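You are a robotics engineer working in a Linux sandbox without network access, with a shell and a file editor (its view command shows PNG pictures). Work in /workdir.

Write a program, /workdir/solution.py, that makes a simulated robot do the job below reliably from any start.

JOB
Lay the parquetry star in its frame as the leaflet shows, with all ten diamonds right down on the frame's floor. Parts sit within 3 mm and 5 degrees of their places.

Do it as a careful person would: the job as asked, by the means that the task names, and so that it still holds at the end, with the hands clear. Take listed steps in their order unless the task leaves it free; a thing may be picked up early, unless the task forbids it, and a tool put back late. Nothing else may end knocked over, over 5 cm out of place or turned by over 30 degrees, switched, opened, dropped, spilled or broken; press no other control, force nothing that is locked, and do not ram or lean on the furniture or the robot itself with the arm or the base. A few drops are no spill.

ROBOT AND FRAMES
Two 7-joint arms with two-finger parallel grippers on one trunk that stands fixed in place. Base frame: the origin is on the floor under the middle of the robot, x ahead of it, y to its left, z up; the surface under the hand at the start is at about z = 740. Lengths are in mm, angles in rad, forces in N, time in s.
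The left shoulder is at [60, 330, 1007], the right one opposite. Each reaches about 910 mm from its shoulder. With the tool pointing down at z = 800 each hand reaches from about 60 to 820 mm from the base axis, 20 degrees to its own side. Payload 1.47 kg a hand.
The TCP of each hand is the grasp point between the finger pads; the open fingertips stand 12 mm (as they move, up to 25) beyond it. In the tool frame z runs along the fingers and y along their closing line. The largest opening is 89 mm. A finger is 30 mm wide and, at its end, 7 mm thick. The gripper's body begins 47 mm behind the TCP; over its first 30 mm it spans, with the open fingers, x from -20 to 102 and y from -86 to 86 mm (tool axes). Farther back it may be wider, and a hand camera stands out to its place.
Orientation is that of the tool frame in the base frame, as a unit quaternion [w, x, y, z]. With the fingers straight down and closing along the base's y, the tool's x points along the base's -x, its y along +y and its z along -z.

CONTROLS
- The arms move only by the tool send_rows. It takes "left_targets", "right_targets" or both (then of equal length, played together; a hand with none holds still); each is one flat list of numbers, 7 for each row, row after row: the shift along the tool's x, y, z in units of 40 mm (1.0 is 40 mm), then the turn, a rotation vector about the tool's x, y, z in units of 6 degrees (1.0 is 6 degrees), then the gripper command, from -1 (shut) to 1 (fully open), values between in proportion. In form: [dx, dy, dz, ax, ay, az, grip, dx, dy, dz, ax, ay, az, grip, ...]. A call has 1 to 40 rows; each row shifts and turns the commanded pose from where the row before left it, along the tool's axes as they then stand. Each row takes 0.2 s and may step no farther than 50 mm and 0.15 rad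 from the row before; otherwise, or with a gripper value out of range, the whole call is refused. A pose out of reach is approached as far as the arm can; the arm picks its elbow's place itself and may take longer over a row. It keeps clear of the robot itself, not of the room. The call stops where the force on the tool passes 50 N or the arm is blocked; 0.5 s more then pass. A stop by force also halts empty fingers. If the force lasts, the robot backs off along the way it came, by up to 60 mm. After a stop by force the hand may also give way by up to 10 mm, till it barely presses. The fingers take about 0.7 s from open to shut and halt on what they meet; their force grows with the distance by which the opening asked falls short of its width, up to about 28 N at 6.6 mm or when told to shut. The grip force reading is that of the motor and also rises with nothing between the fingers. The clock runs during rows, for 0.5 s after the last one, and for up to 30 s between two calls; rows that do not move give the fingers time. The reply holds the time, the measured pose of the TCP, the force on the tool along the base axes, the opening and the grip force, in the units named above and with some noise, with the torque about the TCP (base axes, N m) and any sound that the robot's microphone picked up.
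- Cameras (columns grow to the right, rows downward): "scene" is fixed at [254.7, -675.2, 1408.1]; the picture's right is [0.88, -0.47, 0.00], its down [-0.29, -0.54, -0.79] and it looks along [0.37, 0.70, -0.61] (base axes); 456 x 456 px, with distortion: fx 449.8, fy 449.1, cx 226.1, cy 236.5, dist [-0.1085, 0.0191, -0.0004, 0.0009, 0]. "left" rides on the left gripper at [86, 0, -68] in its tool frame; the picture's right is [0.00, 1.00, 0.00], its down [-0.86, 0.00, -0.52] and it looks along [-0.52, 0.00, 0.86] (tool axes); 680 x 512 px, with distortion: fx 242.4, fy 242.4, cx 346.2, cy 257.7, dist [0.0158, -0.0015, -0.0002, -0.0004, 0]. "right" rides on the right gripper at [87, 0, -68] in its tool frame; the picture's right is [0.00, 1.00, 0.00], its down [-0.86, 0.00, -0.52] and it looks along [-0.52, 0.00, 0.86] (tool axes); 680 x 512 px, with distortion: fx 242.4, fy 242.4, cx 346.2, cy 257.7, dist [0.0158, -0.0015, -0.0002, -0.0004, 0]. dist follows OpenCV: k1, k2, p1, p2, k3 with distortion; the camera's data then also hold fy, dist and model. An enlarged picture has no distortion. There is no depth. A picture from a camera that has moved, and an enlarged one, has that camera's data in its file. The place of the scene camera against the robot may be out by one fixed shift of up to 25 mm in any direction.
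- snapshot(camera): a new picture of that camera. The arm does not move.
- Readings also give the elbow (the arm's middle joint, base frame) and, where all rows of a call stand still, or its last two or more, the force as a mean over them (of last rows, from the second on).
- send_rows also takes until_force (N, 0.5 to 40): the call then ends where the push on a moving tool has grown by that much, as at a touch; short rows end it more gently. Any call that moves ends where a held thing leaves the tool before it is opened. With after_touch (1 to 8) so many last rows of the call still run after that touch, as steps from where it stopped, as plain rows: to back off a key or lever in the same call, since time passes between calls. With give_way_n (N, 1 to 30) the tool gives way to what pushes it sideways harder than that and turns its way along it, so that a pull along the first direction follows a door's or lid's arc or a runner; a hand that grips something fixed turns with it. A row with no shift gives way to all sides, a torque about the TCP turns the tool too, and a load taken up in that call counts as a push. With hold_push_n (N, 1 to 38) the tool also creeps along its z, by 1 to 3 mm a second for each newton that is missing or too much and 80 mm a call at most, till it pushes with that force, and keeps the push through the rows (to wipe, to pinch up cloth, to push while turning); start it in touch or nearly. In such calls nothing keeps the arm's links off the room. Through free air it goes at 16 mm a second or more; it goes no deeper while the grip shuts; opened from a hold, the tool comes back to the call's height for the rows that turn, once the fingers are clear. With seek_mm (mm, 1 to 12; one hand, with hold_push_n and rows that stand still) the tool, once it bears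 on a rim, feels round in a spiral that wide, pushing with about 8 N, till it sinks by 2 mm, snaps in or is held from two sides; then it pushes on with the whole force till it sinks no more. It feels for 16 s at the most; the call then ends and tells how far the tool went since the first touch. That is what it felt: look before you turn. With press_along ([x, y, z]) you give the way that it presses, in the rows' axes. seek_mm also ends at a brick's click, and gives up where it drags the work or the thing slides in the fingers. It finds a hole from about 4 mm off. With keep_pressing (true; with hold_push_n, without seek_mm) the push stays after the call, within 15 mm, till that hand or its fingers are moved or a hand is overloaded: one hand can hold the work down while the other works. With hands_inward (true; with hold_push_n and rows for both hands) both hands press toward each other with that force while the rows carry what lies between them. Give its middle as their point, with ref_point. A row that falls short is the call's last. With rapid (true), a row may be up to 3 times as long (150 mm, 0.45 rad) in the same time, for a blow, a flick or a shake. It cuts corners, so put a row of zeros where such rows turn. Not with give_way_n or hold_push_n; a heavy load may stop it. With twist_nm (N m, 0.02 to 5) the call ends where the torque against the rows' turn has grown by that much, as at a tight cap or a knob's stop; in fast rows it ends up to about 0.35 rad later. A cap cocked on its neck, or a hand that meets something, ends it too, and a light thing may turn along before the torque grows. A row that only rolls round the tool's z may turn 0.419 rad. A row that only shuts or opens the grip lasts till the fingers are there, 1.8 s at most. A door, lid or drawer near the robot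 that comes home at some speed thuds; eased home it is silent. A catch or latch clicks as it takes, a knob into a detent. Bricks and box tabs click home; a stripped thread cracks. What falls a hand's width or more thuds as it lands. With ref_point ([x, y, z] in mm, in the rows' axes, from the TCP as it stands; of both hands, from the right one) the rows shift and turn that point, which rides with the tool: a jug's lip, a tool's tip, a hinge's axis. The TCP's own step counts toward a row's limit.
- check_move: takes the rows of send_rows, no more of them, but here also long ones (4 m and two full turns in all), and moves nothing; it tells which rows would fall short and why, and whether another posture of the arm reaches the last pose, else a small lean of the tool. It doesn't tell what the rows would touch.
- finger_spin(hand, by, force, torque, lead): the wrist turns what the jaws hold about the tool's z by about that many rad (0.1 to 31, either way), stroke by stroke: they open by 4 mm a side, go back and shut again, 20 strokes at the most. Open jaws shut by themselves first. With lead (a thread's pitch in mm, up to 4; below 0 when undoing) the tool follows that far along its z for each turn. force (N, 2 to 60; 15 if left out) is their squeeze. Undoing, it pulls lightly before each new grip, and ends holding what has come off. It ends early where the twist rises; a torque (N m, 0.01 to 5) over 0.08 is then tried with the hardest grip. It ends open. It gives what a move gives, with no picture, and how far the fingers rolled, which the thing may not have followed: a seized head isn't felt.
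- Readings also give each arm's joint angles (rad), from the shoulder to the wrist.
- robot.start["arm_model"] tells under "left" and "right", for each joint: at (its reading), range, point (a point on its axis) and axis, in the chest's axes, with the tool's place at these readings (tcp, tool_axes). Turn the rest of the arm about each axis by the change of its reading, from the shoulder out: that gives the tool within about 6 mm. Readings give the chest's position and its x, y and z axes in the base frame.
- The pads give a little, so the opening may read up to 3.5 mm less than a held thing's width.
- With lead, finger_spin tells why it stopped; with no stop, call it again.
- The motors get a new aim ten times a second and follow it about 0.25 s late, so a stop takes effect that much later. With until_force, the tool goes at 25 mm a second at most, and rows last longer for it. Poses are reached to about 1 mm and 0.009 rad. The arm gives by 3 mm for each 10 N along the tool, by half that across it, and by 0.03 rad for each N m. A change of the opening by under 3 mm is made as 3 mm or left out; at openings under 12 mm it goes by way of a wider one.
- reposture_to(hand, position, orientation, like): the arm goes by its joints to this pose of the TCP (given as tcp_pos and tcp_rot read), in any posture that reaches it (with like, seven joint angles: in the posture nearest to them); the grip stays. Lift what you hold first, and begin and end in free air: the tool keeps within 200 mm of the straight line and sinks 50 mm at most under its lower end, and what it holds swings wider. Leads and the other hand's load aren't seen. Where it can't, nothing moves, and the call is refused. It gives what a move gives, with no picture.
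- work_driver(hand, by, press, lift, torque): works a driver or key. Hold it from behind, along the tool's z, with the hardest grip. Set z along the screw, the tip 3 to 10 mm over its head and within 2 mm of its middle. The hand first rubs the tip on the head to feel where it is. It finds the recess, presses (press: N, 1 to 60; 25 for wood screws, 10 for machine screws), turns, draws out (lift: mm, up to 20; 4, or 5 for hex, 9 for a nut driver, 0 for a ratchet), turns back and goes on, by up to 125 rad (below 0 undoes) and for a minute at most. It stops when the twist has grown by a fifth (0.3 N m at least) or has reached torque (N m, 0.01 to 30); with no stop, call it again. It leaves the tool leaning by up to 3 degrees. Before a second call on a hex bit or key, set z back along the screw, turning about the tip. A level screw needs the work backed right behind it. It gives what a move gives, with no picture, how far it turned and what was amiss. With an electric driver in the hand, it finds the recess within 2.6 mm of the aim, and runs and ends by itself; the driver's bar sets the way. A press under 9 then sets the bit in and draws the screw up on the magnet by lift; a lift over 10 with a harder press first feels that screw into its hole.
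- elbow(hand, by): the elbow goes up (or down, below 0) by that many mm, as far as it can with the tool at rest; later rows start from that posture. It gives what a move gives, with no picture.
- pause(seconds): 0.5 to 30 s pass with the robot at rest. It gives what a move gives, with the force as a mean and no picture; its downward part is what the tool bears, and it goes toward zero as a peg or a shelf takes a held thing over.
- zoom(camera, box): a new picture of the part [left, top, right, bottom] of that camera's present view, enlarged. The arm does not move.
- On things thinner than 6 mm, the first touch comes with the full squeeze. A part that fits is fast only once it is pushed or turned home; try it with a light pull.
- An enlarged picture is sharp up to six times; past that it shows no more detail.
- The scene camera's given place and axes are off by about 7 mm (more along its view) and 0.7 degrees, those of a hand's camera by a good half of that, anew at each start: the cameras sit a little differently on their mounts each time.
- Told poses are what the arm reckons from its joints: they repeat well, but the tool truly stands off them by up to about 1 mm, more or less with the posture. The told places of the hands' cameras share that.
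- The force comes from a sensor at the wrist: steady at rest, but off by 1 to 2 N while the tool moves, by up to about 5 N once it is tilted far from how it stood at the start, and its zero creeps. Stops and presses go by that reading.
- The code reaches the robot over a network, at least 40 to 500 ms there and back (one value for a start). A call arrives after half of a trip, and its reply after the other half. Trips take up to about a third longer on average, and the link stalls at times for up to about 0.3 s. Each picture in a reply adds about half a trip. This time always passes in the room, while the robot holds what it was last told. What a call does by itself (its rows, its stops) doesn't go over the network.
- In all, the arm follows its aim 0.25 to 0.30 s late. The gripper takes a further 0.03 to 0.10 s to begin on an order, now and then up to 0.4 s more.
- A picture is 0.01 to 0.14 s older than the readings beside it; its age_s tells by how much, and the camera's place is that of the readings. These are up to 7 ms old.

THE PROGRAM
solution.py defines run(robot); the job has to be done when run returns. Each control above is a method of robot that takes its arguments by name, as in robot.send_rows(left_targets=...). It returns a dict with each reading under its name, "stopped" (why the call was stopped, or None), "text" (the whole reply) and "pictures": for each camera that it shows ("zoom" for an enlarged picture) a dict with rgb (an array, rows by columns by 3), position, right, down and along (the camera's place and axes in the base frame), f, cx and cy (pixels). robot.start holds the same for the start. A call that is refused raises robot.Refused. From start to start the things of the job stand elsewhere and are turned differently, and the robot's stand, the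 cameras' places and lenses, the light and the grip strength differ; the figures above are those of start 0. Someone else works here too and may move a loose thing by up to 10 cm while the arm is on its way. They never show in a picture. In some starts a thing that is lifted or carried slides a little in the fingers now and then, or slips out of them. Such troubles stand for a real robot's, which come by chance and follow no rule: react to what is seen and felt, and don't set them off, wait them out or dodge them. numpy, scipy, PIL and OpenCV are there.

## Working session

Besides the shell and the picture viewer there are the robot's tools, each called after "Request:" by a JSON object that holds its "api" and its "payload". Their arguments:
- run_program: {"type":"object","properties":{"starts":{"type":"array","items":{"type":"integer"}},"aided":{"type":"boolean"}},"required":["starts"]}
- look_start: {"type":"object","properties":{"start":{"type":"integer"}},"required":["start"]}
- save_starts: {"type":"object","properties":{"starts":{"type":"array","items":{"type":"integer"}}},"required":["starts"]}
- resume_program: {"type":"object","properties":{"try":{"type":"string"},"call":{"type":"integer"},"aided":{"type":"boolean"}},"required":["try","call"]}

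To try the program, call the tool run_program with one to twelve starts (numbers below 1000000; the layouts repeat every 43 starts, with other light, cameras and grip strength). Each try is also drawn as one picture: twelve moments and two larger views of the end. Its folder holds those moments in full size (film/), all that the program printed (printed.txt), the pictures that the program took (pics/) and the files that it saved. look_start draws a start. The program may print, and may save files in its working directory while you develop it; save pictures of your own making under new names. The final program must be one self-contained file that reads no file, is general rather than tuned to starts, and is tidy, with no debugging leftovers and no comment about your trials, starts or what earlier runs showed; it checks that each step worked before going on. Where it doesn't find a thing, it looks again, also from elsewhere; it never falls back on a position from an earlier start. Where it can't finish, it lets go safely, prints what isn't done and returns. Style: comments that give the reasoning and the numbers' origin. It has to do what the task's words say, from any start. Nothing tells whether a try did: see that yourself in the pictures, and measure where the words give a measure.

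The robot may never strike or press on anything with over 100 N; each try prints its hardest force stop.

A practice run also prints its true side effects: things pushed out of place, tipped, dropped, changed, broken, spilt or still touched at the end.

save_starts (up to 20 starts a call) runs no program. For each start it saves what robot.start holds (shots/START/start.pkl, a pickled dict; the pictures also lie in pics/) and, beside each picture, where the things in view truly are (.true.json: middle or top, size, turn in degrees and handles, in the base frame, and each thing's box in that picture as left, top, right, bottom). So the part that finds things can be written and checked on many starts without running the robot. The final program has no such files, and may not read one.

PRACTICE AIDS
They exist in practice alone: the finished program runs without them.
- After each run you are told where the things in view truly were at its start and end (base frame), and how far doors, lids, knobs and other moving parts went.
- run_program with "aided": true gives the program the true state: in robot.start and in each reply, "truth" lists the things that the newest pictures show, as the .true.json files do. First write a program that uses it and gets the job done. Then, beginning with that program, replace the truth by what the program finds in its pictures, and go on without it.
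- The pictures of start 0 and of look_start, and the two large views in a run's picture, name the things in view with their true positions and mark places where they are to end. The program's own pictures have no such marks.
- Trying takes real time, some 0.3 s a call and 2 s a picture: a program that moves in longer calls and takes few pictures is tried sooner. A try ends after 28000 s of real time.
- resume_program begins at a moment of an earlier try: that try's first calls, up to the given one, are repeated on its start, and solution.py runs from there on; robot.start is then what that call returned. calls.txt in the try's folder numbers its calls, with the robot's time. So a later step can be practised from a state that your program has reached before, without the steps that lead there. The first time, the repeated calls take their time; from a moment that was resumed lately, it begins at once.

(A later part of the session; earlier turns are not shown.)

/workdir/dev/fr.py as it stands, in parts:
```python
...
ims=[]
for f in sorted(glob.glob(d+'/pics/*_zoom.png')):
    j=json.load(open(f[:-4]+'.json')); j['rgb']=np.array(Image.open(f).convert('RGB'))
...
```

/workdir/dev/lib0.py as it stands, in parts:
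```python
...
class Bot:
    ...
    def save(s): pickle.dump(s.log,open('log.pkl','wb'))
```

```bash
cd /workdir && wc -l src/*.py && cat src/e_job.py
```

```text
  255 src/a_geom.py
  188 src/b_view.py
  263 src/c_find.py
  171 src/d_hand.py
  774 src/e_job.py
   75 src/z_debug.py
 1726 total
# --------------------------------------------------------------------------------------------------------- job

HIGH = TABLE + 215      # the hands start above this level, clear of all that stands on the table
HOVER = 32.0            # height over its place at which a diamond is measured: 12 mm over its neighbours

# How far the fingertips reach down a diamond's sides.  The laid ones stand 10 mm over the rim: with 9 mm the fingers
# stay above the rim, and with 6.5 mm a diamond is 3 mm inside the rim before they come down to its neighbours' tops.
LAY_DEPTHS = (9.0, 6.5)
FETCH_DEPTHS = (14.0, 9.0, 6.0)

# The leans and rolls of shut fingers that press on a diamond.  Upright, the gripper needs 45 mm to the nearest
# furniture; rolled away from it by 35 degrees it needs 12, which is less than half a slim diamond's width.
SLANTS = [(lean, 0) for lean in (0, 10, -10, 20, -20)] + [(0, roll) for roll in (25, -25, 35, -35)]

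# A way to take a piece.  grasp is the tool's pose on it; the fingers close to width, and reach by depth past the face
# whose normal is out.
Grip = namedtuple('Grip', 'cost hand piece q opening grasp width depth out')


def grasp_pose(kind, face, pad, lean, depth):
    """The tool's pose on a diamond when it comes from one face and a pad lies flat on another."""
    out, across = kind.normals[face], kind.normals[pad]
    R = np.c_[np.cross(out, across), across, -out] @ turn([0, lean, 0])
    return pose((kind.levels[face] - depth) * out - tip_length(2 * kind.levels[pad]) * R[:, 2], R)


def release_pose(kind, grasp):
    """How a held diamond is put on the table, over the origin.  One that stood on edge is held by its flat faces; it
    is let go at a slant of 45 degrees and falls flat, as a slim one rights itself only from less than 34."""
    R = turn(45 * np.cross(kind.normals[np.argmin(kind.normals @ grasp[:3, 2])], UP))
    return pose([0, 0, TABLE - (kind.corners @ R[2]).min()], R)


def raised(q, by):
    return np.r_[q[:2], q[2] + by, q[3:]]


def way_between(A, B):
    """The shift and turn, as a change of q, that take a diamond from A to B; it looks the same after half a turn."""
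    return np.r_[(B - A)[:2, 3], 0, wrap(bearing(B[:, 0]) - bearing(A[:, 0]), 180), 0, 0]


class Job:
    def __init__(self, robot):
        self.hands = [Hand(robot, 'left'), Hand(robot, 'right')]
        self.hand = self.hands[0]       # the one at work; the other rests
        # A ValueError comes from a picture to which nothing can be fitted; the next picture may do.
        self.troubles = (Trouble, robot.Refused, ValueError)
        self.frame = None
        self.laid = {}                  # for the number of each filled place, its diamond as last seen
        self.loose = []                 # the other diamonds, where last seen
        self.last_seen = None           # where a missing diamond is looked for first
        self.grid = self.bare = self.free = self.room = None    # maps of the table
        # What went on since the star last grew, so that what failed is not simply repeated.
        self.setbacks, self.tried, self.coaxed = 0, [], Counter()

    def place(self, number):
        return Piece(PLACES[number].kind, self.frame @ PLACES[number].T)

    def known(self, without=None):
        return [piece for piece in list(self.laid.values()) + self.loose if piece is not without]

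    def relief(self, without=None):
        return Relief(self.frame, self.known(without))

    def forget(self, piece):
        self.loose = [p for p in self.loose if p is not piece]
        self.laid = {number: p for number, p in self.laid.items() if p is not piece}
        self.last_seen = piece.T[:2, 3]

    def missing(self, *kinds):
        return sum(max(5 - sum(piece.kind is kind for piece in self.known()), 0) for kind in kinds)

    def is_near(self, piece, number, distance, angle):
        way = way_between(piece.T, self.place(number).T)
        return piece.kind is PLACES[number].kind and norm(way[:2]) < distance and abs(way[3]) < angle

    # ---- getting about

    def use(self, hand):
        if hand is not self.hand:
            self.park()
            self.hand = hand

    def park(self):
        self.hand.move(self.hand.up_to(self.hand.aim, self.hand.rest[2]), self.hand.rest)

    def can_follow(self, hand, *path):
        self.use(hand)
        return hand.reaches(*path)

    def elbow_room(self, q, gap):
        """How far the gripper at q is from the furniture, that is from all that was not seen to be free table."""
        points = apply(tool_pose(q), gripper_points(gap))
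        return self.room[self.grid.index(points[points[:, 2] < HIGH])].min(initial=100.0)

    def fits(self, q, gap, relief):
        """Whether the gripper at q keeps 2 mm from the known things, and clear of the furniture."""
        points = apply(tool_pose(q), gripper_points(gap))
        around = points[:, None] + [[2, 2, 0], [2, -2, 0], [-2, 2, 0], [-2, -2, 0]]
        return (relief.under(around) < around[..., 2] - 1).all() and self.elbow_room(q, gap) > 2

    def travel(self, q, step=45.0):
        """Takes the working hand to q by the simplest way that clears the furniture; else it goes over the top."""
        hand, start = self.hand, self.hand.aim
        level, via = max(start[2], q[2]), self.frame[:2, 3] - [60, 0]
        rise, fall = hand.up_to(start, level), hand.up_to(q, level)
        ways = [[q], [rise, fall, q], [np.r_[via, level, start[3:]], np.r_[via, level, q[3:]], fall, q]]
        gap = hand.gap if hand.held else hand.opening
        room = max(min(8.0, self.elbow_room(start, gap), self.elbow_room(q, gap)) - 2, 1)
        stretch = min(4.0, hand.stretch(start), hand.stretch(q)) - 1
        for way in ways:
            poses = np.concatenate([np.linspace(a, b, 20)[1:] for a, b in zip([start] + way, way)])
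            if all(self.elbow_room(p, gap) >= room and hand.stretch(p) > stretch and hand.wrist(p) > 5 for p in poses):
                trace('way', len(way), min(hand.stretch(p) for p in poses), min(hand.wrist(p) for p in poses))
                return hand.move(*way, step=step)
        trace('way', 'top')
        hand.move(*(hand.up_to(p, max(level, hand.rest[2])) for p in (start, q)), q, step=step)

    # ---- getting to know the scene

    def find_frame(self):
        for x, y in ((450, 100), (550, 300), (330, 60)):
            for hand in self.hands:
                self.use(hand)
                hand.opening = WIDE
                hand.move(hand.at_height(1060), [x, y * hand.side, 1060, 10 * hand.side, 0, 0])
                # The upper part of the view holds no dark fingers, which would make the camera wash out the rest.
                for part in ([120, 0, 560, 330], None):
                    frame = spot_frame(hand.look(part=part))
                    if frame is not None:
                        return frame
        raise Trouble('the frame was not found')

    def calibrate(self, hand):
        """Finds the hand's true height by a touch on the frame's floor, and its camera's true mounting from three
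        views of the frame.  The first hand's idea of the frame's place becomes that of both."""
        self.use(hand)
        middle = self.frame[:2, 3]
        back = heading(bearing(hand.shoulder[:2] - middle))
        # 25 mm from the middle, the fingertips miss the rim even if the first sighting is 35 mm off.
        tip, hand.opening = tip_length(0), 0.0
        q = np.r_[middle + 25 * back, RIM + 30 + tip, 30 * hand.side, 0, 0]
        hand.move(hand.up_to(q, hand.aim[2]), q)
        hand.feel(FLOOR + 6 + tip, 5.0, 5.0)
        if not hand.feel(FLOOR - 10 + tip):
            raise Trouble('no floor was felt in the frame')
        hand.shift_axes([0, 0, hand.q[2] - tip - FLOOR])
        hand.move(hand.at_height(RIM + 70))
        hand.opening = WIDE
        views = []
        for yaw, z, behind in ((140, 900, 0), (80, 845, 10), (20, 930, 70)):
            yaw = (yaw + 7 * self.setbacks) * hand.side
            hand.move([*(middle + 40 * back - behind * heading(yaw)), z, yaw, 0, 0])
            views.append(hand.look(apply(self.frame, FRAME.corners * 1.1)))
        share, mount, frame = fit_mount(views, self.frame)
        trace('cal', mount, (frame - self.frame)[:2, 3], share)
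        if share < 0.8:
            raise Trouble('the %s camera could not be calibrated' % hand.name)
        if any(other.calibrated for other in self.hands):
            hand.shift_axes(frame[:3, 3] - self.frame[:3, 3])
        else:
            self.frame, self.grid = frame, Relief(frame, []).grid
            self.bare = np.abs(apply(inv(frame), self.grid.points(RIM))[..., :2]).max(2) < MAT_HALF + 4
            self.free, self.room = self.bare.copy(), np.zeros(self.grid.shape)
        hand.mount, hand.calibrated = mount, True

    def frame_in(self, view, pieces):
        """The frame as this very picture shows it, which takes out the errors of the arm's present posture; they
        are about 1 mm.  Two sides are enough to fix it.  None if it is not there."""
        others = [(kind, T, 1.5) for kind, T in pieces]
        fit = fit_pose([view], self.frame, frame_edges, [1.5, 1.5, 0.7, 0.15, 0.15, 0.7], (2.2, 1, 0.5, 0.4), others)
        if fit.share < 0.97:
            # It is loose on its mat, and may have been pushed a little.
            pushed = fit_pose([view], self.frame, frame_edges, [4, 4, 0.7, 0.15, 0.15, 1.5], (6, 3, 1.5, 0.7, 0.4),
                              others)
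            fit = pushed if pushed.share > fit.share + 0.03 else fit
        trace('frame', (inv(self.frame) @ fit.x)[:3, 3], bearing(fit.x[:, 0]), fit.share, fit.sides)
        return flat(*fit.x[:2, 3], RIM, bearing(fit.x[:, 0])) if fit.share > 0.6 and fit.sides >= 2 else None

    def look_down(self, middle, half, z, yaw=15.0):
        """A picture of the table within half of middle, by the nearer hand, from the height z."""
        if abs(middle[1]) > 130:
            self.use(self.hands[int(middle[1] < 0)])
        hand = self.hand
        # The fingers hide what lies more than 40 degrees ahead of the camera, which is 86 mm behind the TCP.
        q = np.r_[middle, z, 0, 0, 0]
        q[3] = bearing(middle - hand.shoulder[:2]) + yaw * hand.side
        q[:2] -= (0.3 * (z - TABLE) - 45) * heading(q[3])
        while hand.stretch(q) < 15:
            q[:2] += 10 * heading(bearing(hand.shoulder[:2] - q[:2]))
        hand.opening = WIDE
        self.travel(q)
        return hand.look([[*(middle + np.multiply(half, [a, b])), TABLE] for a in (-1, 1) for b in (-1, 1)])

    def pick_out(self, search, seeds, fallen=True):
        """Brings the loose diamonds up to date with what a search sees over the seeds."""
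        self.loose = [p for p in self.loose if norm(seeds - p.T[:2, 3], axis=1).min(initial=np.inf) > 5
                      or not search.views[0].shows(apply(p.T, p.kind.corners)).all()
                      or search.confirm(p.kind, p.T, self.known(p))[0]]
        for turns, kind in product((LYING, FALLEN) if fallen else (LYING,), (BROAD, SLIM)):
            if self.missing(kind):
                self.loose += search.find(kind, self.known(), seeds, turns)[:self.missing(kind)]
        trace('loose', [(p.kind.name, np.round(p.T[:3, 3]), round(tilt_of(p.T))) for p in self.loose])

    def take_in(self, view, fallen=True):
        """Brings the diamonds round the frame and the map of the free table up to date with a picture."""
        search, cells = Search([view], self.frame), self.grid.points(TABLE)
        self.bare |= bare_table(view, search.clues[0].tones, self.grid)
        # A diamond is an island in the bare table, or is on the mat; the furniture's clutter is not searched.
        ground = cv2.morphologyEx(self.bare.astype(np.uint8), cv2.MORPH_CLOSE, disc(25)) > 0
        seeds = Grid(view.eye, (420, 420), 3.5).xy.reshape(-1, 2)
        seeds = seeds[ground[self.grid.index(seeds)] & (norm(seeds - self.frame[:2, 3], axis=1) > 115)]
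        self.pick_out(search, seeds, fallen)
        self.free |= self.bare
        # The table under and just behind a diamond, with the sharp part of its shadow, is no furniture.  That is
        # trusted for 15 mm only: in a slanting view a diamond hides much more, and furniture may stand there.
        near = self.relief().clearance() < 15
        for kind, T in self.loose:
            self.free[near] |= kind.hides(apply(inv(T), view.eye), apply(inv(T), cells[near]), 5.0)
        furniture = cv2.morphologyEx((~self.free).astype(np.uint8), cv2.MORPH_OPEN, disc(6))
        self.room = ndimage.distance_transform_edt(furniture == 0) * self.grid.cell

    def survey_side(self, side, shift=0.0):
        self.use(self.hands[side < 0])
        middle = self.frame[:2, 3] + [-40, side * (230 + shift)]
        self.take_in(self.look_down(middle, (260, 230), 1060, 15 + shift / 4 + 12 * (self.setbacks % 3)), bool(shift))

    def prepare(self):
        """Does what is still left of getting to know the scene."""
        if not any(hand.calibrated for hand in self.hands):
            for hand in self.hands:
                hand.go_home()
            self.frame = self.find_frame()
        for hand in sorted(self.hands, key=lambda hand: hand is not self.hand):
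            if not hand.calibrated:
                self.calibrate(hand)
                self.survey_side(hand.side)

    def seek(self):
        """Looks for missing diamonds: where one was last seen, over the frame, on both sides, then from elsewhere."""
        middle, yaw = self.frame[:2, 3], 15 + 35 * (self.setbacks % 3)
        looks = [lambda: self.take_in(self.look_down(self.last_seen, (170, 170), 960, yaw)),
                 lambda: self.inspect(25), lambda: self.survey_side(1), lambda: self.survey_side(-1),
                 lambda: self.take_in(self.look_down(middle - [230, 0], (200, 280), 1060)),
                 lambda: self.survey_side(1, 120), lambda: self.survey_side(-1, 120), lambda: self.inspect(50)]
        for look in looks[self.last_seen is None:]:
            if not self.missing(BROAD, SLIM):
                break
            look()

    def look_at_star(self, yaw, first):
        """A picture of the frame, with its camera put where the frame shows it to be.  A shift of over 2 mm is more
        than the arm's error, so the first picture of a set takes that as the frame's new place."""
        view = self.look_down(self.frame[:2, 3], (135, 135), 915, yaw)
        frame = self.frame_in(view, self.known())
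        if frame is None:
            moved = spot_frame(self.look_down(self.frame[:2, 3], (250, 250), 1000))
            self.frame = self.frame if moved is None else moved
            raise Trouble('the frame is not where it was')
        if first and norm((frame - self.frame)[:2, 3]) > 2:
            self.frame = frame
        view.T = self.frame @ inv(frame) @ view.T
        return view

    def inspect(self, turned=0.0):
< truncated lines 274-488 >
...     hand.held = None
        hand.grip(hand.gap + 8)
        clear = hand.aim - np.r_[18 * hand.T[:3, 2], 0, 0, 0]
        hand.move(clear, raised(clear, 30), step=12.0)

    def measure_held(self, view):
        """Measures how the diamond sits in the fingers; tells whether it is still fit to be laid."""
        hand, (kind, in_hand) = self.hand, self.hand.held
        # Where the pads cover the top's chamfer, its edge would seem to lie farther in.
        end = tip_length(hand.gap)
        depth = end - in_hand[2, 3] + THICK / 2
        pads = [(box(-16, 16, y - 3, y + 3, end - depth - 3, end), hand.T, 0.0) for y in (hand.gap / 2, -hand.gap / 2)]
        camera, tip = view.T, pose([0, 0, end - depth / 2])

        def moved(x):
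            return nudge(tip, x) @ inv(tip) @ in_hand

        def fitted(start, spread):
            fit = fit_edges([view], lambda x: [(camera, hand.T @ moved(start + x))], kind.edges, spread,
                            (2, 1, 0.5, 0.4), pads)
            return fit._replace(x=start + fit.x)

        # Between the pads it can sink and tip.  One picture tells that only to about 0.5 mm and 1 degree, so it is
        # taken to sit as it did unless another pose shows clearly better.
        fit = fitted(np.zeros(6), [1.5, 1, 0.4, 0.2, 0.3, 1])
        trace('held', fit.x, fit.share, fit.sides, fit.weight)
        if fit.weight < 0.97:
            slid = max((fitted(np.array([0, 0, sunk, 0, tipped, 0]), [2, 1, 2, 0.3, 3, 1])
                        for sunk, tipped in product((-3, 0, 3, 6), (-12, -4, 0, 4, 12))),
                       key=lambda fit: fit.weight - abs(fit.x[4]) / 100)
            trace('held', slid.x, slid.share, slid.sides, slid.weight)
            fit = slid if slid.weight > fit.weight + 0.03 else fit
        if fit.weight > 0.7:
            hand.held = Piece(kind, moved(fit.x))
        return fit.weight > 0.7 and abs(fit.x[4]) < 6 and depth - fit.x[2] > 1.5

    def way_in(self, number):
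        """The direction, in the frame's axes, in which the diamond of this place bears on its laid neighbours."""
        kind, T = PLACES[number]
        normals = kind.normals[:4] @ T[:3, :3].T
        beside = apply(T, (kind.corners[:4] + np.roll(kind.corners[:4], -1, 0)) * [0.5, 0.5, 0]) + 3 * normals
        way = sum((normals[PLACES[n].kind.outside_by(apply(inv(PLACES[n].T), beside)) < 0].sum(0) for n in self.laid),
                  np.zeros(3))
        return way / max(norm(way), 1e-6)

    def lay(self, number, q):
        """Lowers the held diamond into its place and lets go."""
        hand, kind = self.hand, self.hand.held.kind
        way = self.way_in(number)
        across = np.cross(UP, way) if way.any() else PLACES[number].T[:3, 1]
        self.travel(raised(q, max(HOVER, hand.aim[2] - q[2])), step=25.0)
        for shift in ((0.3, 0), (1.0, 0), (0.5, 0.9), (0.5, -0.9), (-0.4, 0)):
            view = hand.look(part=[166, 125, 526, 396])
            if not self.measure_held(view):
                raise Trouble('the diamond has slid in the fingers')
            carried = Piece(kind, hand.T @ hand.held.T)
            frame = self.frame_in(view, self.known() + [carried])
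            if frame is None:
                raise Trouble('the frame is not where it was')
            T = frame @ PLACES[number].T
            if T[:3, 0] @ carried.T[:3, 0] < 0:
                T = nudge(T, [0, 0, 0, 0, 0, 180])
            q = tool_angles(T @ inv(hand.held.T), hand.aim[3])
            height = self.release_height(kind, T, inv(hand.held.T), self.relief())

            def over(inward, sideways, up):
                return q + np.r_[frame[:3, :3] @ (inward * way + sideways * across) + up * UP, 0, 0, 0]

            # It comes down 3 mm away from its neighbours to just over the rim, and then moves up to them: that
            # squares them up, and its foot cannot catch on their tops.
            hand.move(over(-3, 0, THICK + 4), step=10.0)
            if not hand.feel(q[2] + RIM - FLOOR + 3, 3.0, 2.0):
                hand.settle(over(*shift, RIM - FLOOR + 3))
                trace('settled', hand.q - over(*shift, RIM - FLOOR + 3), hand.force)
                touched = hand.feel(q[2] + (height or -1.0), 2.5, 0.8)
                trace('down', number, touched, hand.q - q, height, hand.force)
                if hand.q[2] - q[2] < max(height + 1.2, 3.0) or not touched:
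                    return self.let_go()
            trace('caught', hand.q - q)
            hand.move(over(-1, 0, HOVER), step=12.0)
        raise Trouble('the diamond does not go into its place')

    def press(self, piece, number):
        """Brings a diamond that lies in or nearly in its place home with the shut fingers, and checks by the height
        of their touch that it is down."""
        self.forget(piece)
        place = self.place(number)
        for _, hand, q in self.presses(piece, self.relief())[:6]:
            if self.can_follow(hand, raised(q, 45), q):
                break
        else:
            raise Trouble('no fingertip gets at the %s diamond in the frame' % piece.kind.name)
        level = q[2] + TOPS - apply(tool_pose(q), gripper_points(0))[:, 2].min()
        way = way_between(piece.T, place.T)[:2]
        if not self.is_near(piece, number, np.inf, 2.0):
            # A fingertip cannot turn it, but drawn 1 mm farther, against its neighbours, it is squared up by them.
            way += (self.frame[:3, :3] @ self.way_in(number))[:2]
        hand.opening = 0.0
        self.travel(raised(q, 45), step=25.0)
        hand.move(raised(q, 16), step=10.0)
        for radius in (1.5, 2.5, None):
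            touched = hand.feel(level - 8, 3.0 if way.any() else 5.0)
            left = hand.q[2] - level
            trace('press', number, touched, way, left)
            if not touched or radius is None or (left < 1.5 and not way.any()):
                break
            # One that is caught on an edge is also worked round a little, till it drops in.
            hand.drag([way] + [way + radius * heading(a) for a in range(0, 360, 30) if left >= 1.5] + [way], 1.0)
            way = np.zeros(2)
            hand.move(raised(hand.aim, 6))
        hand.move(raised(hand.aim, 45), step=15.0)
        if not touched or abs(left) > 1.5:
            raise Trouble('the %s diamond is not down on the floor of the frame' % piece.kind.name)
        self.laid[number] = place
        self.inspect()

    def shove(self, piece, number):
        """Pushes a diamond that has landed on the rim in from outside, by its foot, as a push on its top would tip
        it into the hollow and wedge it.  Tells whether there was a way to."""
        kind, T = self.place(number)
        out = heading(bearing(T[:2, 3] - self.frame[:2, 3]))
        foot, home = (apply(at, kind.corners[4:])[:, :2] for at in (piece.T, T))
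        if piece.T[2, 3] < T[2, 3] + 2 or (foot - home).mean(0) @ out < 1.5:
            return False
        # The narrow side of the fingertips lies 15 mm from their middle.  It starts 5 mm off and ends 1 mm in.
        corner = foot[np.argmax(foot @ out)]
        way = np.r_[((home @ out).max() - corner @ out - 6) * out, 0, 0, 0, 0]
        for hand, half_turn in product(sorted(self.hands, key=lambda hand: hand is not self.hand), (0, 180)):
            start = [*(corner + 20 * out), RIM + 2 + tip_length(0), bearing(out) + half_turn, 0, 0]
            q = hand.angles_for(tool_pose(start))
            if (q is None or not self.fits(q, 0, self.relief(piece))
                    or not self.can_follow(hand, raised(q, 60), q, q + way)):
                continue
            self.forget(piece)
            hand.opening = 0.0
            self.travel(raised(q, 60), step=25.0)
            hand.move(raised(q, 32), step=15.0)
            if not hand.feel(q[2], 3.0, 3.0):
                hand.send([q + way] * 2, 0.8, until_force=4.0)
                trace('shoved', way[:2], hand.q - q - way, hand.force)
            hand.move(hand.aim + np.r_[4 * out, 0, 0, 0, 0], raised(q, 60), step=10.0)
            self.inspect()
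            return True
        return False

    def coax(self, piece, number):
        trace('coax', number, piece.T[:3, 3], tilt_of(piece.T), way_between(piece.T, self.place(number).T)[[0, 1, 3]])
        self.coaxed[number] += 1
        if not self.shove(piece, number):
            self.press(piece, number)

    def slide(self, piece, q, path):
        """Draws a diamond over the table under the shut fingers."""
        hand = self.hand
        hand.opening = 0.0
        q = q + np.r_[self.look_again(piece, q).T[:2, 3] - piece.T[:2, 3], 0, 0, 0, 0]
        hand.approach(raised(q, 16))
        if hand.feel(q[2] - 7):
            hand.drag(path, 4.0)
        hand.move(raised(hand.aim, 45), step=15.0)
        self.last_seen = hand.q[:2]

    # ---- choosing what to do

    def try_to_lay(self, pieces, number):
        plans = [plan for piece in pieces if piece.kind is PLACES[number].kind and tilt_of(piece.T) < 2
                 for plan in self.lay_plans(piece, number, self.relief(piece))]
        for _, grip, q in sorted(plans, key=lambda plan: plan[0])[:8]:
            if self.can_follow(grip.hand, raised(grip.q, 75), grip.q, raised(q, HOVER), q):
                trace('lay', number, grip.hand.name, _, grip.q, q)
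                self.pick(grip)
                self.lay(number, q)
                self.press(self.place(number), number)
                return True
        return False

    def try_to_fetch(self, pieces, number, depths):
        """Brings one of the pieces to a handier spot on the table, with the tool leaning if need be."""
        grips = [grip for piece in pieces
                 for grip in self.grips(piece, (0, 6, -6, 12, -12, 18, -18, 24, -24), depths, self.relief(piece))]
        for grip in sorted(grips, key=lambda grip: grip.cost)[:12]:
            if self.can_follow(grip.hand, raised(grip.q, 75), grip.q):
                trace('fetch', number, grip.hand.name, grip.cost, grip.q, tilt_of(grip.piece.T))
                self.pick(grip)
                self.set_down(number if grip.piece.kind is PLACES[number].kind else None)
                return True
        return False

    def try_to_slide(self, pieces):
        for piece in pieces:
            relief = self.relief(piece)
            for _, hand, q in self.presses(piece, relief)[:6]:
                path = self.slide_path(piece, hand, q, relief)
                if path and self.can_follow(hand, raised(q, 75), q, q + np.r_[path[-1], 0, 0, 0, 0]):
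                    trace('slide', hand.name, _, q, path)
                    self.slide(piece, q, path)
                    return True
        return False

    def try_to_coax(self, pieces, numbers, distance, angle, attempts):
        for piece, number in product(pieces, numbers):
            if self.is_near(piece, number, distance, angle) and self.coaxed[number] < attempts:
                self.coax(piece, number)
                return True
        return False

    def advance(self):
        """Does the next thing towards the finished star; tells whether there was any."""
        # Diamonds that lie loose in or on the frame come first, as they are in the way.
        back = inv(self.frame)
        strays = [p for p in self.loose
                  if FRAME.outside_by(apply(back, apply(p.T, p.kind.section(3, 0))) * [1, 1, 0]).min() < 1e-6]
        # Laid diamonds are kept within 60 % of the 3 mm and 5 degrees allowed; the rest covers the measuring.
        for number, piece in self.laid.items():
            if not strays and not self.is_near(piece, number, 1.8, 3.0) and self.coaxed[number] < 4:
                if self.coaxed[number] % 2 and not self.is_near(piece, number, np.inf, 3.0):
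                    self.coaxed[number] += 1
                    if self.try_to_lay([piece], number):
                        return True
                self.coax(piece, number)
                return True
        empty = [number for number in range(10) if number not in self.laid]
        if not empty:
            return False
        number, kind = empty[0], PLACES[empty[0]].kind
        pieces = strays or [piece for piece in self.loose if piece.kind is kind]
        if (self.try_to_coax([p for p in strays if p.T[2, 3] < FLOOR + THICK / 2 + 2], [number], 8, 4, 2)
                or (len(strays) < 2 and self.try_to_lay(pieces, number))
                or self.try_to_fetch(pieces, number, FETCH_DEPTHS)
                or self.try_to_coax(strays, empty, 20, 30, 5)
                or self.try_to_fetch(pieces, number, (4.0,))
                or self.try_to_slide(pieces)):
            return True
        for piece in pieces:
            self.forget(piece)
        self.tried, self.coaxed = [], Counter()
        raise Trouble('no %s diamond can be taken' % kind.name)

    def recover(self):
        """Gets the working hand up and empty from whatever went wrong, and looks at the star if it was near."""
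        hand = self.hand
        if hand.q[2] < TOPS + 120:
            self.last_seen = hand.q[:2]
        if hand.q[2] < TOPS + 50:
            hand.move(hand.at_height(TOPS + 55), step=12.0)
        if hand.held:
            self.set_down()
        if hand.calibrated and self.last_seen is not None and norm(self.last_seen - self.frame[:2, 3]) < 150:
            self.inspect()

    def work(self):
        """Goes on until the star is done, or has not grown through 15 setbacks."""
        upset, most = False, 0
        for _ in range(150):
            try:
                if upset:
                    self.recover()
                upset = False
                self.prepare()
                self.seek()
                if not self.advance():
                    return
            except self.troubles as trouble:
                print('Trying again:', trouble)
                upset, self.setbacks = True, self.setbacks + 1
                if self.setbacks >= 15:
                    return
            if len(self.laid) > most:
                most, self.setbacks, self.tried, self.coaxed = len(self.laid), 0, [], Counter()

    def leave(self):
        """Puts down what is still held, if need be right where the hand is, takes the hands away, and says how the
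        job stands."""
        for attempt in range(4):
            try:
                if self.hand.held and attempt < 2:
                    self.set_down()
                elif self.hand.held:
                    self.hand.feel(TABLE, 3.0, 3.0)
                    self.let_go()
                self.park()
                break
            except self.troubles as trouble:
                print('While leaving:', trouble)
        undone = [number + 1 for number in range(10)
                  if number not in self.laid or not self.is_near(self.laid[number], number, 3, 5)]
        print('Not done: no diamond lies true in places %s.' % undone if undone else 'The star is laid.')


def run(robot):
    job = Job(robot)
    NOTE['job'] = job
    job.work()
    job.leave()
```

```bash
cd /workdir && sed -n 270,492p src/e_job.py
```

```text
        views = [self.look_at_star(yaw, True)]
        if not self.missing(BROAD, SLIM) and not self.check_laid(Search(views, self.frame)):
            return
        search = Search(views + [self.look_at_star(yaw + 110, False)], self.frame)
        seeds = Grid(self.frame[:2, 3], (130, 130), 3.0).xy.reshape(-1, 2)
        # A fallen diamond is found first, as it may hide laid ones.
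        self.pick_out(search, seeds)
        for piece in self.check_laid(search):
            self.forget(piece)
            self.pick_out(search, seeds)

    def check_laid(self, search):
        """Notes where the laid diamonds lie now, and gives those that are not in their places."""
        gone = []
        for number, piece in list(self.laid.items()):
            kind, T = self.place(number)
            others = occluders(self.frame, self.known(piece))
            if any(view.shows(apply(T, kind.section(2, THICK / 2)), others).mean() < 0.6 for view in search.views):
                continue
            # Of the two edges of a dark joint, the inner one is this diamond's own.
            fit = fit_pose(search.views, T, kind.top_edges, [3, 3, 0.2, 0.1, 0.1, 4], (3, 2, 1.5), others,
                           innermost=True)
            colour = search.coloured(kind, fit.x, others)
            trace('inspect', number, (inv(T) @ fit.x)[:2, 3], way_between(T, fit.x)[3], fit.share, colour)
            if fit.share > 0.7 and colour > 0.5:
                self.laid[number] = Piece(kind, fit.x)
            else:
                gone.append(piece)
        return gone

    # ---- planning

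    def failures(self, q):
        return sum(norm(q[:2] - other[:2]) < 15 and norm(q[3:] - other[3:]) < 15 for other in self.tried)

    def grips(self, piece, leans, depths, relief):
        """The ways to take a piece, best first.  Deep grips, upright tools, room for the fingers and an arm well within
        its reach are best; here and below, each drawback costs as much as so many degrees of lean."""
        (kind, T), found = piece, []
        top = kind.upper_part(T)
        if (relief.under(top) > top[:, 2] + 2 * CORE).any():
            return found
        faces = [(face, pad) for face, pad in product(range(6), repeat=2)
                 if (face < 4) != (pad < 4) and kind.normals[face] @ T[2, :3] > 0.6]
        for hand, (face, pad), lean, depth in product(self.hands, faces, leans, depths):
            # A leaning fingertip has one corner lower than its middle; that corner stays 3 mm over the table.
            width = 2 * kind.levels[pad]
            reach = min(depth - min(abs(lean), 8) / 8, THICK - 3 - 15 * np.sin(np.radians(abs(lean))))
            grasp = grasp_pose(kind, face, pad, lean, reach)
            q = hand.angles_for(T @ grasp)
            if q is None or hand.stretch(raised(q, 80)) < 3 or self.failures(q) > 1:
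                continue
            # Set down at a slant, a deep or leaning grip on its flat faces would bring the lower finger on the table.
            if face < 4 and (depth > 9 or abs(lean) > 12):
                continue
            for extra, cost in ((16, 0), (8, 10)):
                if self.fits(q, width + extra, relief):
                    cost += (norm(q[4:]) + 100 / depth - 100 / depths[0] + 3 * (hand is not self.hand) + 20 * (face < 4)
                             + max(20 - hand.stretch(q), 0) / 4 + max(15 - self.elbow_room(q, width + extra), 0) / 2
                             + 8 * self.failures(q))
                    found.append(Grip(cost, hand, piece, q, width + extra, grasp, width, reach, kind.normals[face]))
                    break
        return sorted(found, key=lambda grip: grip.cost)

    def release_height(self, kind, T, grasp, relief):
        """How far over its pose T a diamond has to be let go for the opening fingers to clear its neighbours."""
        tips = np.concatenate([gripper_points(kind.width + extra)[:28] for extra in (2, 10)])
        tips = apply(T @ grasp, np.c_[tips[:, :2], np.full(len(tips), tip_length(kind.width))])
        return max((relief.under(tips) + 0.7 - tips[:, 2]).max(), 0.0)

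    def lay_plans(self, piece, number, relief):
        """The ways to bring a piece to its place in one grip, as (cost, grip, q at the place)."""
        plans = []
        for grip, half_turn in product(self.grips(piece, (0, 4, -4, 8, -8), LAY_DEPTHS, relief), (0, 180)):
            T = nudge(self.place(number).T, [0, 0, 0, 0, 0, half_turn])
            q = grip.hand.angles_for(T @ grip.grasp)
            if q is not None and self.elbow_room(q, piece.kind.width + 10) > 2:
                height = self.release_height(piece.kind, T, grip.grasp, relief)
                if height < RIM - FLOOR - 1.2:
                    plans.append((grip.cost + max(25 - grip.hand.stretch(q), 0) / 3 + abs(grip.hand.wrist(q) - 100) / 60
                                  + abs(q[3] - grip.q[3]) / 60 + height / 2, grip, q))
        return plans

    def parking_place(self, kind, grasp, number):
        """A pose on the free table at which the working hand can set a diamond down; if possible, one from which
        it can then go to the place of that number in one grip."""
        hand, relief = self.hand, self.relief()
        spots = Grid(self.frame[:2, 3], (280, 280), 35.0).xy.reshape(-1, 2)
        spots = spots[((relief.clearance() > 62) & (self.room > 60))[self.grid.index(spots)]]
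        found, release = [], release_pose(kind, grasp)
        for spot in sorted(spots, key=lambda spot: norm(spot - self.frame[:2, 3] + [190, 0])):
            for yaw in sorted(range(0, 360, 30), key=lambda yaw: abs(wrap(yaw + bearing(-grasp[:2, 0]) - hand.aim[3]))):
                T, lying = flat(*spot, 0, yaw) @ release, Piece(kind, flat(*spot, TABLE + THICK / 2, yaw))
                q = hand.angles_for(T @ grasp)
                if q is None or not self.fits(raised(q, 4), hand.gap + 8, relief):
                    continue
                found.append((T, q))
                if number is None or any(plan[0] < 20 for plan in self.lay_plans(lying, number, relief)):
                    if hand.reaches(raised(q, 60), q):
                        return T, q
                    found.pop()
            if len(found) > 30:
                break
        if not found:
            raise Trouble('there is no room to set a diamond down')
        return found[0]

    def presses(self, piece, relief):
        """The ways to set the shut fingertips on a piece, over its middle, as (cost, hand, q), best first.  They
        measure 30 by 14 mm, so along a slim diamond they touch nothing else."""
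        (kind, T), found = piece, []
        top = T[:3, 3] + UP / (kind.normals @ T[2, :3] / kind.levels).max()
        for hand, angle, slant in product(self.hands, range(0, 360, 30), SLANTS):
            R = tool_pose([0, 0, 0, bearing(T[:, 0]) + angle, *slant])[:3, :3]
            # Slanting fingertips bear on their lowest edge; that edge goes to the middle.
            edge = -np.sign(R[2, :2].round(3)) * [15, 7]
            q = hand.angles_for(pose(top - R @ [*edge, tip_length(0)], R))
            if q is not None and self.fits(raised(q, 3), 0, relief):
                found.append((norm(slant) + max(12 - self.elbow_room(q, 0), 0) + 15 * (kind is SLIM and angle % 180 > 0)
                              + max(12 - hand.stretch(raised(q, 45)), 0) + 8 * self.failures(q)
                              + (abs(q[3] - hand.aim[3]) / 60 if hand is self.hand else 12), hand, q))
        return sorted(found, key=lambda press: press[0])

    def slide_path(self, piece, hand, q, relief):
        """The shortest path, in steps of 10 mm, along which a fingertip at q can draw a hemmed-in diamond to where it
        can be gripped, as shifts (x, y); or None.  It cannot climb even the mat's edge."""
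        kind, T = piece
        foot = apply(T, kind.section(-2, -THICK / 2, 9))
        paths, queue, handy = {(0, 0): []}, [(0, 0)], set()
        for last in queue:
            ground = np.maximum(relief.under(foot[:, :2] + last), foot[:, 2])
            for step in sorted(product((-10, 0, 10), repeat=2), key=norm):
                shift = (last[0] + step[0], last[1] + step[1])
                end = q + np.r_[shift, 3, 0, 0, 0]
                if (shift in paths or norm(shift) > 170 or (relief.under(foot[:, :2] + shift) > ground + 1).any()
                        or hand.angles_for(tool_pose(end)) is None or not self.fits(end, 0, relief)):
                    continue
                paths[shift] = paths[last] + [shift]
                queue.append(shift)
                # It may lag behind the fingertip, so it goes one step farther than needed.
                if self.grips(Piece(kind, pose([*shift, 0]) @ T), (0, 10, -10), (9.0,), relief):
                    if last in handy:
                        return paths[shift]
                    handy.add(shift)
        return None

    # ---- handling

    def look_again(self, piece, q):
        """Looks at a piece from just over q, as somebody may have moved it.  Gives it as it lies now."""
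        self.tried.append(q)
        self.travel(raised(q, 75))
        view = self.hand.look(apply(piece.T, piece.kind.corners * [1.5, 2, 1]))
        self.forget(piece)
        lean = 0.3 + 0.1 * piece.kind.slope(piece.T)
        merit, seen = Search([view], self.frame).confirm(piece.kind, piece.T, self.known(), lean, (8, 4, 2, 1, 0.5))
        if not merit:
            raise Trouble('a %s diamond is not where it was seen' % piece.kind.name)
        if tilt_of(seen.T) > 2:
            return seen
        # Lying flat, it rests on a level known by touch, which is surer than its size in the picture.
        levels = self.relief().under(apply(seen.T, piece.kind.section(3, 0))) + THICK / 2
        level = min(levels, key=lambda level: abs(level - seen.T[2, 3]))
        return Piece(piece.kind, flat(*seen.T[:2, 3], level if abs(level - seen.T[2, 3]) < 2.5 else seen.T[2, 3],
                                      bearing(seen.T[:, 0])))

    def pick(self, grip):
        hand = grip.hand
        self.use(hand)
        hand.opening = grip.opening
        kind, T = self.look_again(grip.piece, grip.q)
        q = tool_angles(T @ grip.grasp, hand.aim[3])
        # The fingertips stop 8 mm over its top, and go the rest of the way more gently still.
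        hand.approach(q + np.r_[(grip.depth + 8) * T[:3, :3] @ grip.out, 0, 0, 0])
        if hand.send([q, q], 2.0, until_force=4.0):
            raise Trouble('the fingers met something on their way down')
        if abs(hand.q[2] - q[2]) > 0.6:
            hand.move(raised(q, q[2] - hand.q[2]))
        hand.grip(0.0)
        trace('gripped', hand.gap, hand.q - q, grip.depth)
        if abs(hand.gap - grip.width) > 2.5:
            hand.grip(grip.opening)
            raise Trouble('the fingers did not close on the sides of the diamond')
        # The pads have centred and squared it; along and across their faces it is where it lay.
        lying = inv(hand.T) @ T
        hand.held = Piece(kind, pose([lying[0, 3], 0, lying[2, 3]], inv(grip.grasp)[:3, :3]))
        lift = max(self.relief().height.max() + 12 - apply(T, kind.corners)[:, 2].min(), 12)
        hand.move(raised(hand.aim, lift), step=12.0)
        T = hand.T @ hand.held.T
        if grip.width == THICK and upside_down(hand.look(apply(T, kind.corners)), kind, T):
            hand.held = Piece(kind, nudge(hand.held.T, [0, 0, 0, 180, 0, 0]))

    def set_down(self, number=None):
        """Puts the held diamond on the free table."""
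        hand, (kind, in_hand) = self.hand, self.hand.held
        T, q = self.parking_place(kind, inv(in_hand), number)
        self.travel(np.r_[q[:2], max(hand.aim[2], q[2] + 40), q[3:]], step=25.0)
        if not hand.feel(q[2] + 8, 4.0, 4.0):
            hand.feel(q[2] - 7)
        trace('set_down', hand.q - q)
        if hand.q[2] > q[2] + 15:
            self.room[norm(self.grid.xy - T[:2, 3], axis=2) < 70] = 10
            raise Trouble('something lies where the diamond was to be set down')
        self.last_seen = T[:2, 3] = (hand.T @ in_hand)[:2, 3]
        self.let_go()
        if tilt_of(T) < 2:
            self.loose.append(Piece(kind, T))

    def let_go(self):
        """Opens by 4 mm a side and draws the fingers straight out."""
        hand = self.hand
        hand.held = None
        hand.grip(hand.gap + 8)
        clear = hand.aim - np.r_[18 * hand.T[:3, 2], 0, 0, 0]
        hand.move(clear, raised(clear, 30), step=12.0)

    def measure_held(self, view):
        """Measures how the diamond sits in the fingers; tells whether it is still fit to be laid."""
        hand, (kind, in_hand) = self.hand, self.hand.held
        # Where the pads cover the top's chamfer, its edge would seem to lie farther in.
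        end = tip_length(hand.gap)
        depth = end - in_hand[2, 3] + THICK / 2
        pads = [(box(-16, 16, y - 3, y + 3, end - depth - 3, end), hand.T, 0.0) for y in (hand.gap / 2, -hand.gap / 2)]
```

```bash
cd /workdir && cat dev/fr.py; sed -n 290,554p runs/039_start4759/calls.txt | tr '\n' ';' | sed 's/ s send_rows/ r/g; s/ s zoom/ Z/g'; ls runs/039_start4759/pics/*.png | sed 's/.*\///; s/_zoom.png//' | tr '\n' ' '
```

```text
import sys, json, glob, numpy as np
from PIL import Image
sys.path.insert(0,'/workdir')
import solution as S
d=sys.argv[1]; cx,cy=map(float,sys.argv[2:4])
ims=[]
for f in sorted(glob.glob(d+'/pics/*_zoom.png')):
    j=json.load(open(f[:-4]+'.json')); j['rgb']=np.array(Image.open(f).convert('RGB'))
    v=S.View(j,np.zeros(3),np.zeros(6),[])
    T=S.flat(cx,cy,S.RIM,0)
    c=v.project(S.apply(T,[[0,0,0]]))[0]
    if not (0<c[0]<v.rgb.shape[1] and 0<c[1]<v.rgb.shape[0]): continue
    # plan view at mat height
    g=S.Grid([cx,cy],(140,140),1.0)
    pl,_=g.plan(v,v.rgb,S.MAT)
    im=Image.fromarray(pl[::-1,::-1].astype(np.uint8))
    from PIL import ImageDraw
    ImageDraw.Draw(im).text((3,3),f.split('/')[-1],fill=(255,255,0))
    ims.append(im)
n=len(ims); W=5; 
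ims=ims[int(sys.argv[4]):int(sys.argv[5])]
out=Image.new('RGB',(281*W,281*((len(ims)+W-1)//W)))
for i,im in enumerate(ims): out.paste(im,(281*(i%W),281*(i//W)))
out.save('/tmp/fr.png'); print(n)
290 563.7 r;291 564.9 r;292 566.4 r;293 568.2 r;294 570.9 r;295 571.2 Z;296 572.7 r;297 574.7 r;298 576.4 r;299 577.9 r;300 579.5 r;301 579.8 Z;302 584.0 r;303 584.3 Z;304 618.3 r;305 618.6 Z;306 649.0 s check_move;307 651.9 r;308 652.2 Z;309 656.3 r;310 660.0 r;311 663.9 r;312 665.5 r;313 667.6 r;314 667.9 Z;315 671.1 s check_move;316 674.4 r;317 674.7 Z;318 678.8 r;319 681.5 r;320 682.9 r;321 685.0 r;322 688.2 r;323 688.5 Z;324 690.6 r;325 692.4 r;326 693.8 r;327 694.1 Z;328 695.9 r;329 697.7 r;330 699.2 r;331 699.5 Z;332 701.4 r;333 703.2 r;334 704.6 r;335 704.9 Z;336 706.9 r;337 708.5 r;338 710.0 r;339 710.3 Z;340 712.2 r;341 714.0 r;342 715.4 r;343 715.7 s check_move;344 718.4 r;345 721.0 r;346 723.4 r;347 724.6 r;348 726.7 r;349 727.2 s check_move;350 728.5 r;351 728.8 Z;352 732.9 r;353 735.6 r;354 736.8 r;355 738.3 r;356 740.4 r;357 743.0 r;358 743.3 Z;359 745.4 r;360 747.0 r;361 748.4 r;362 748.7 Z;363 750.6 r;364 752.3 r;365 753.5 r;366 753.8 Z;367 755.8 r;368 757.5 r;369 758.8 r;370 759.1 Z;371 761.1 r;372 762.7 r;373 764.2 r;374 764.5 Z;375 766.3 r;376 768.2 r;377 769.4 r;378 769.8 s check_move;379 772.4 r;380 773.9 r;381 776.5 r;382 778.9 r;383 780.2 r;384 782.2 r;385 788.7 r;386 789.0 s check_move;387 794.1 r;388 794.4 Z;389 798.5 r;390 801.2 r;391 802.4 r;392 803.9 r;393 806.0 r;394 808.6 r;395 810.1 r;396 810.4 Z;397 812.1 r;398 813.5 r;399 815.0 r;400 816.7 r;401 818.1 r;402 818.5 Z;403 820.0 r;404 821.7 r;405 823.2 r;406 823.5 Z;407 825.0 r;408 826.6 r;409 827.9 r;410 828.2 Z;411 829.7 r;412 831.4 r;413 832.9 r;414 833.2 Z;415 834.7 r;416 836.4 r;417 837.8 r;418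 838.2 s check_move;419 840.8 r;420 843.5 r;421 845.8 r;422 847.0 r;423 849.1 r;424 849.5 s check_move;425 851.6 r;426 851.9 Z;427 856.1 r;428 858.8 r;429 860.0 r;430 861.5 r;431 863.5 r;432 866.2 r;433 866.5 Z;434 868.7 r;435 870.4 r;436 871.9 r;437 872.2 Z;438 874.2 r;439 875.9 r;440 877.1 r;441 877.4 Z;442 879.4 r;443 881.1 r;444 882.4 r;445 882.7 Z;446 884.7 r;447 886.3 r;448 887.6 r;449 887.9 Z;450 889.9 r;451 891.7 r;452 892.9 r;453 894.2 r;454 894.5 s check_move;455 897.1 r;456 900.0 r;457 902.3 r;458 903.5 r;459 905.6 r;460 906.0 s check_move;461 908.1 r;462 908.4 Z;463 912.7 r;464 915.3 r;465 916.8 r;466 918.8 r;467 921.5 r;468 921.8 Z;469 923.5 r;470 925.2 r;471 926.6 r;472 926.9 Z;473 928.4 r;474 930.3 r;475 931.7 r;476 932.0 Z;477 933.5 r;478 935.3 r;479 936.8 r;480 937.1 Z;481 938.6 r;482 940.4 r;483 941.9 r;484 942.2 Z;485 943.7 r;486 945.4 r;487 946.8 r;488 947.2 s check_move;489 949.8 r;490 952.5 r;491 954.9 r;492 956.1 r;493 958.2 r;494 958.6 s check_move;495 960.7 r;496 961.0 Z;497 965.2 r;498 967.9 r;499 969.7 r;500 971.7 r;501 974.0 r;502 979.1 r;503 979.4 Z;504 983.6 r;505 983.9 Z;506 1014.1 s check_move;507 1015.9 r;508 1017.5 r;509 1021.1 r;510 1023.4 r;511 1024.6 r;512 1026.8 r;513 1028.5 r;514 1033.1 r;515 1033.4 Z;516 1034.4 s check_move;517 1038.6 r;518 1038.9 Z;519 1042.6 r;520 1045.9 r;521 1047.1 r;522 1048.6 r;523 1050.4 r;524 1050.8 s check_move;525 1052.7 r;526 1055.5 r;527 1057.7 r;528 1059.0 r;529 1061.0 r;530 1061.4 s check_move;531 1062.7 r;532 1063.0 Z;533 1067.1 r;534 1069.8 r;535 1071.6 r;536 1073.4 r;537 1076.7 r;538 1077.0 Z;539 1078.5 r;540 1080.5 r;541 1082.0 r;542 1083.2 r;543 1084.5 r;544 1086.9 r;545 1088.1 r;546 1090.2 r;547 1090.6 s check_move;548 1092.3 r;549 1093.9 r;550 1097.5 r;551 1099.2 r;552 1101.8 r;553 1102.1 Z;554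 1106.2 r;000_left.png 000_right.png 000_scene.png 006 017 019 022 026 037 040 042 045 051 059 077 080 088 109 113 122 126 135 152 156 163 177 182 192 195 202 213 220 239 242 249 267 270 277 295 302 309 329 332 340 346 348 351 355 361 364 371 375 379 383 387 400 407 411 415 419 424 438 447 453 457 461 465 478 485 489 493 497 501 515 521 525 529 533 538 550 557 559 570 573 587 594 609 
```

```bash
cd /workdir && cat > /tmp/mont.py <<'EOF'
import sys
from PIL import Image, ImageDraw
d=sys.argv[1]; out=sys.argv[2]; W=int(sys.argv[3]); w=int(sys.argv[4]); names=sys.argv[5:]
ims=[]
for n in names:
    im=Image.open(f'{d}/pics/{n}_zoom.png').convert('RGB'); im.thumbnail((w,w))
    ImageDraw.Draw(im).text((3,3),n,fill=(255,0,255)); ims.append(im)
h=max(i.size[1] for i in ims)
o=Image.new('RGB',(w*W,h*((len(ims)+W-1)//W)))
for i,im in enumerate(ims): o.paste(im,(w*(i%W),h*(i//W)))
o.save(out)
EOF
python /tmp/mont.py runs/039_start4759 /tmp/m1.png 4 420 302 309 329 332 340 346 348 351 355 361 364 371 375 379 383 387
```

```text
(no output)
```

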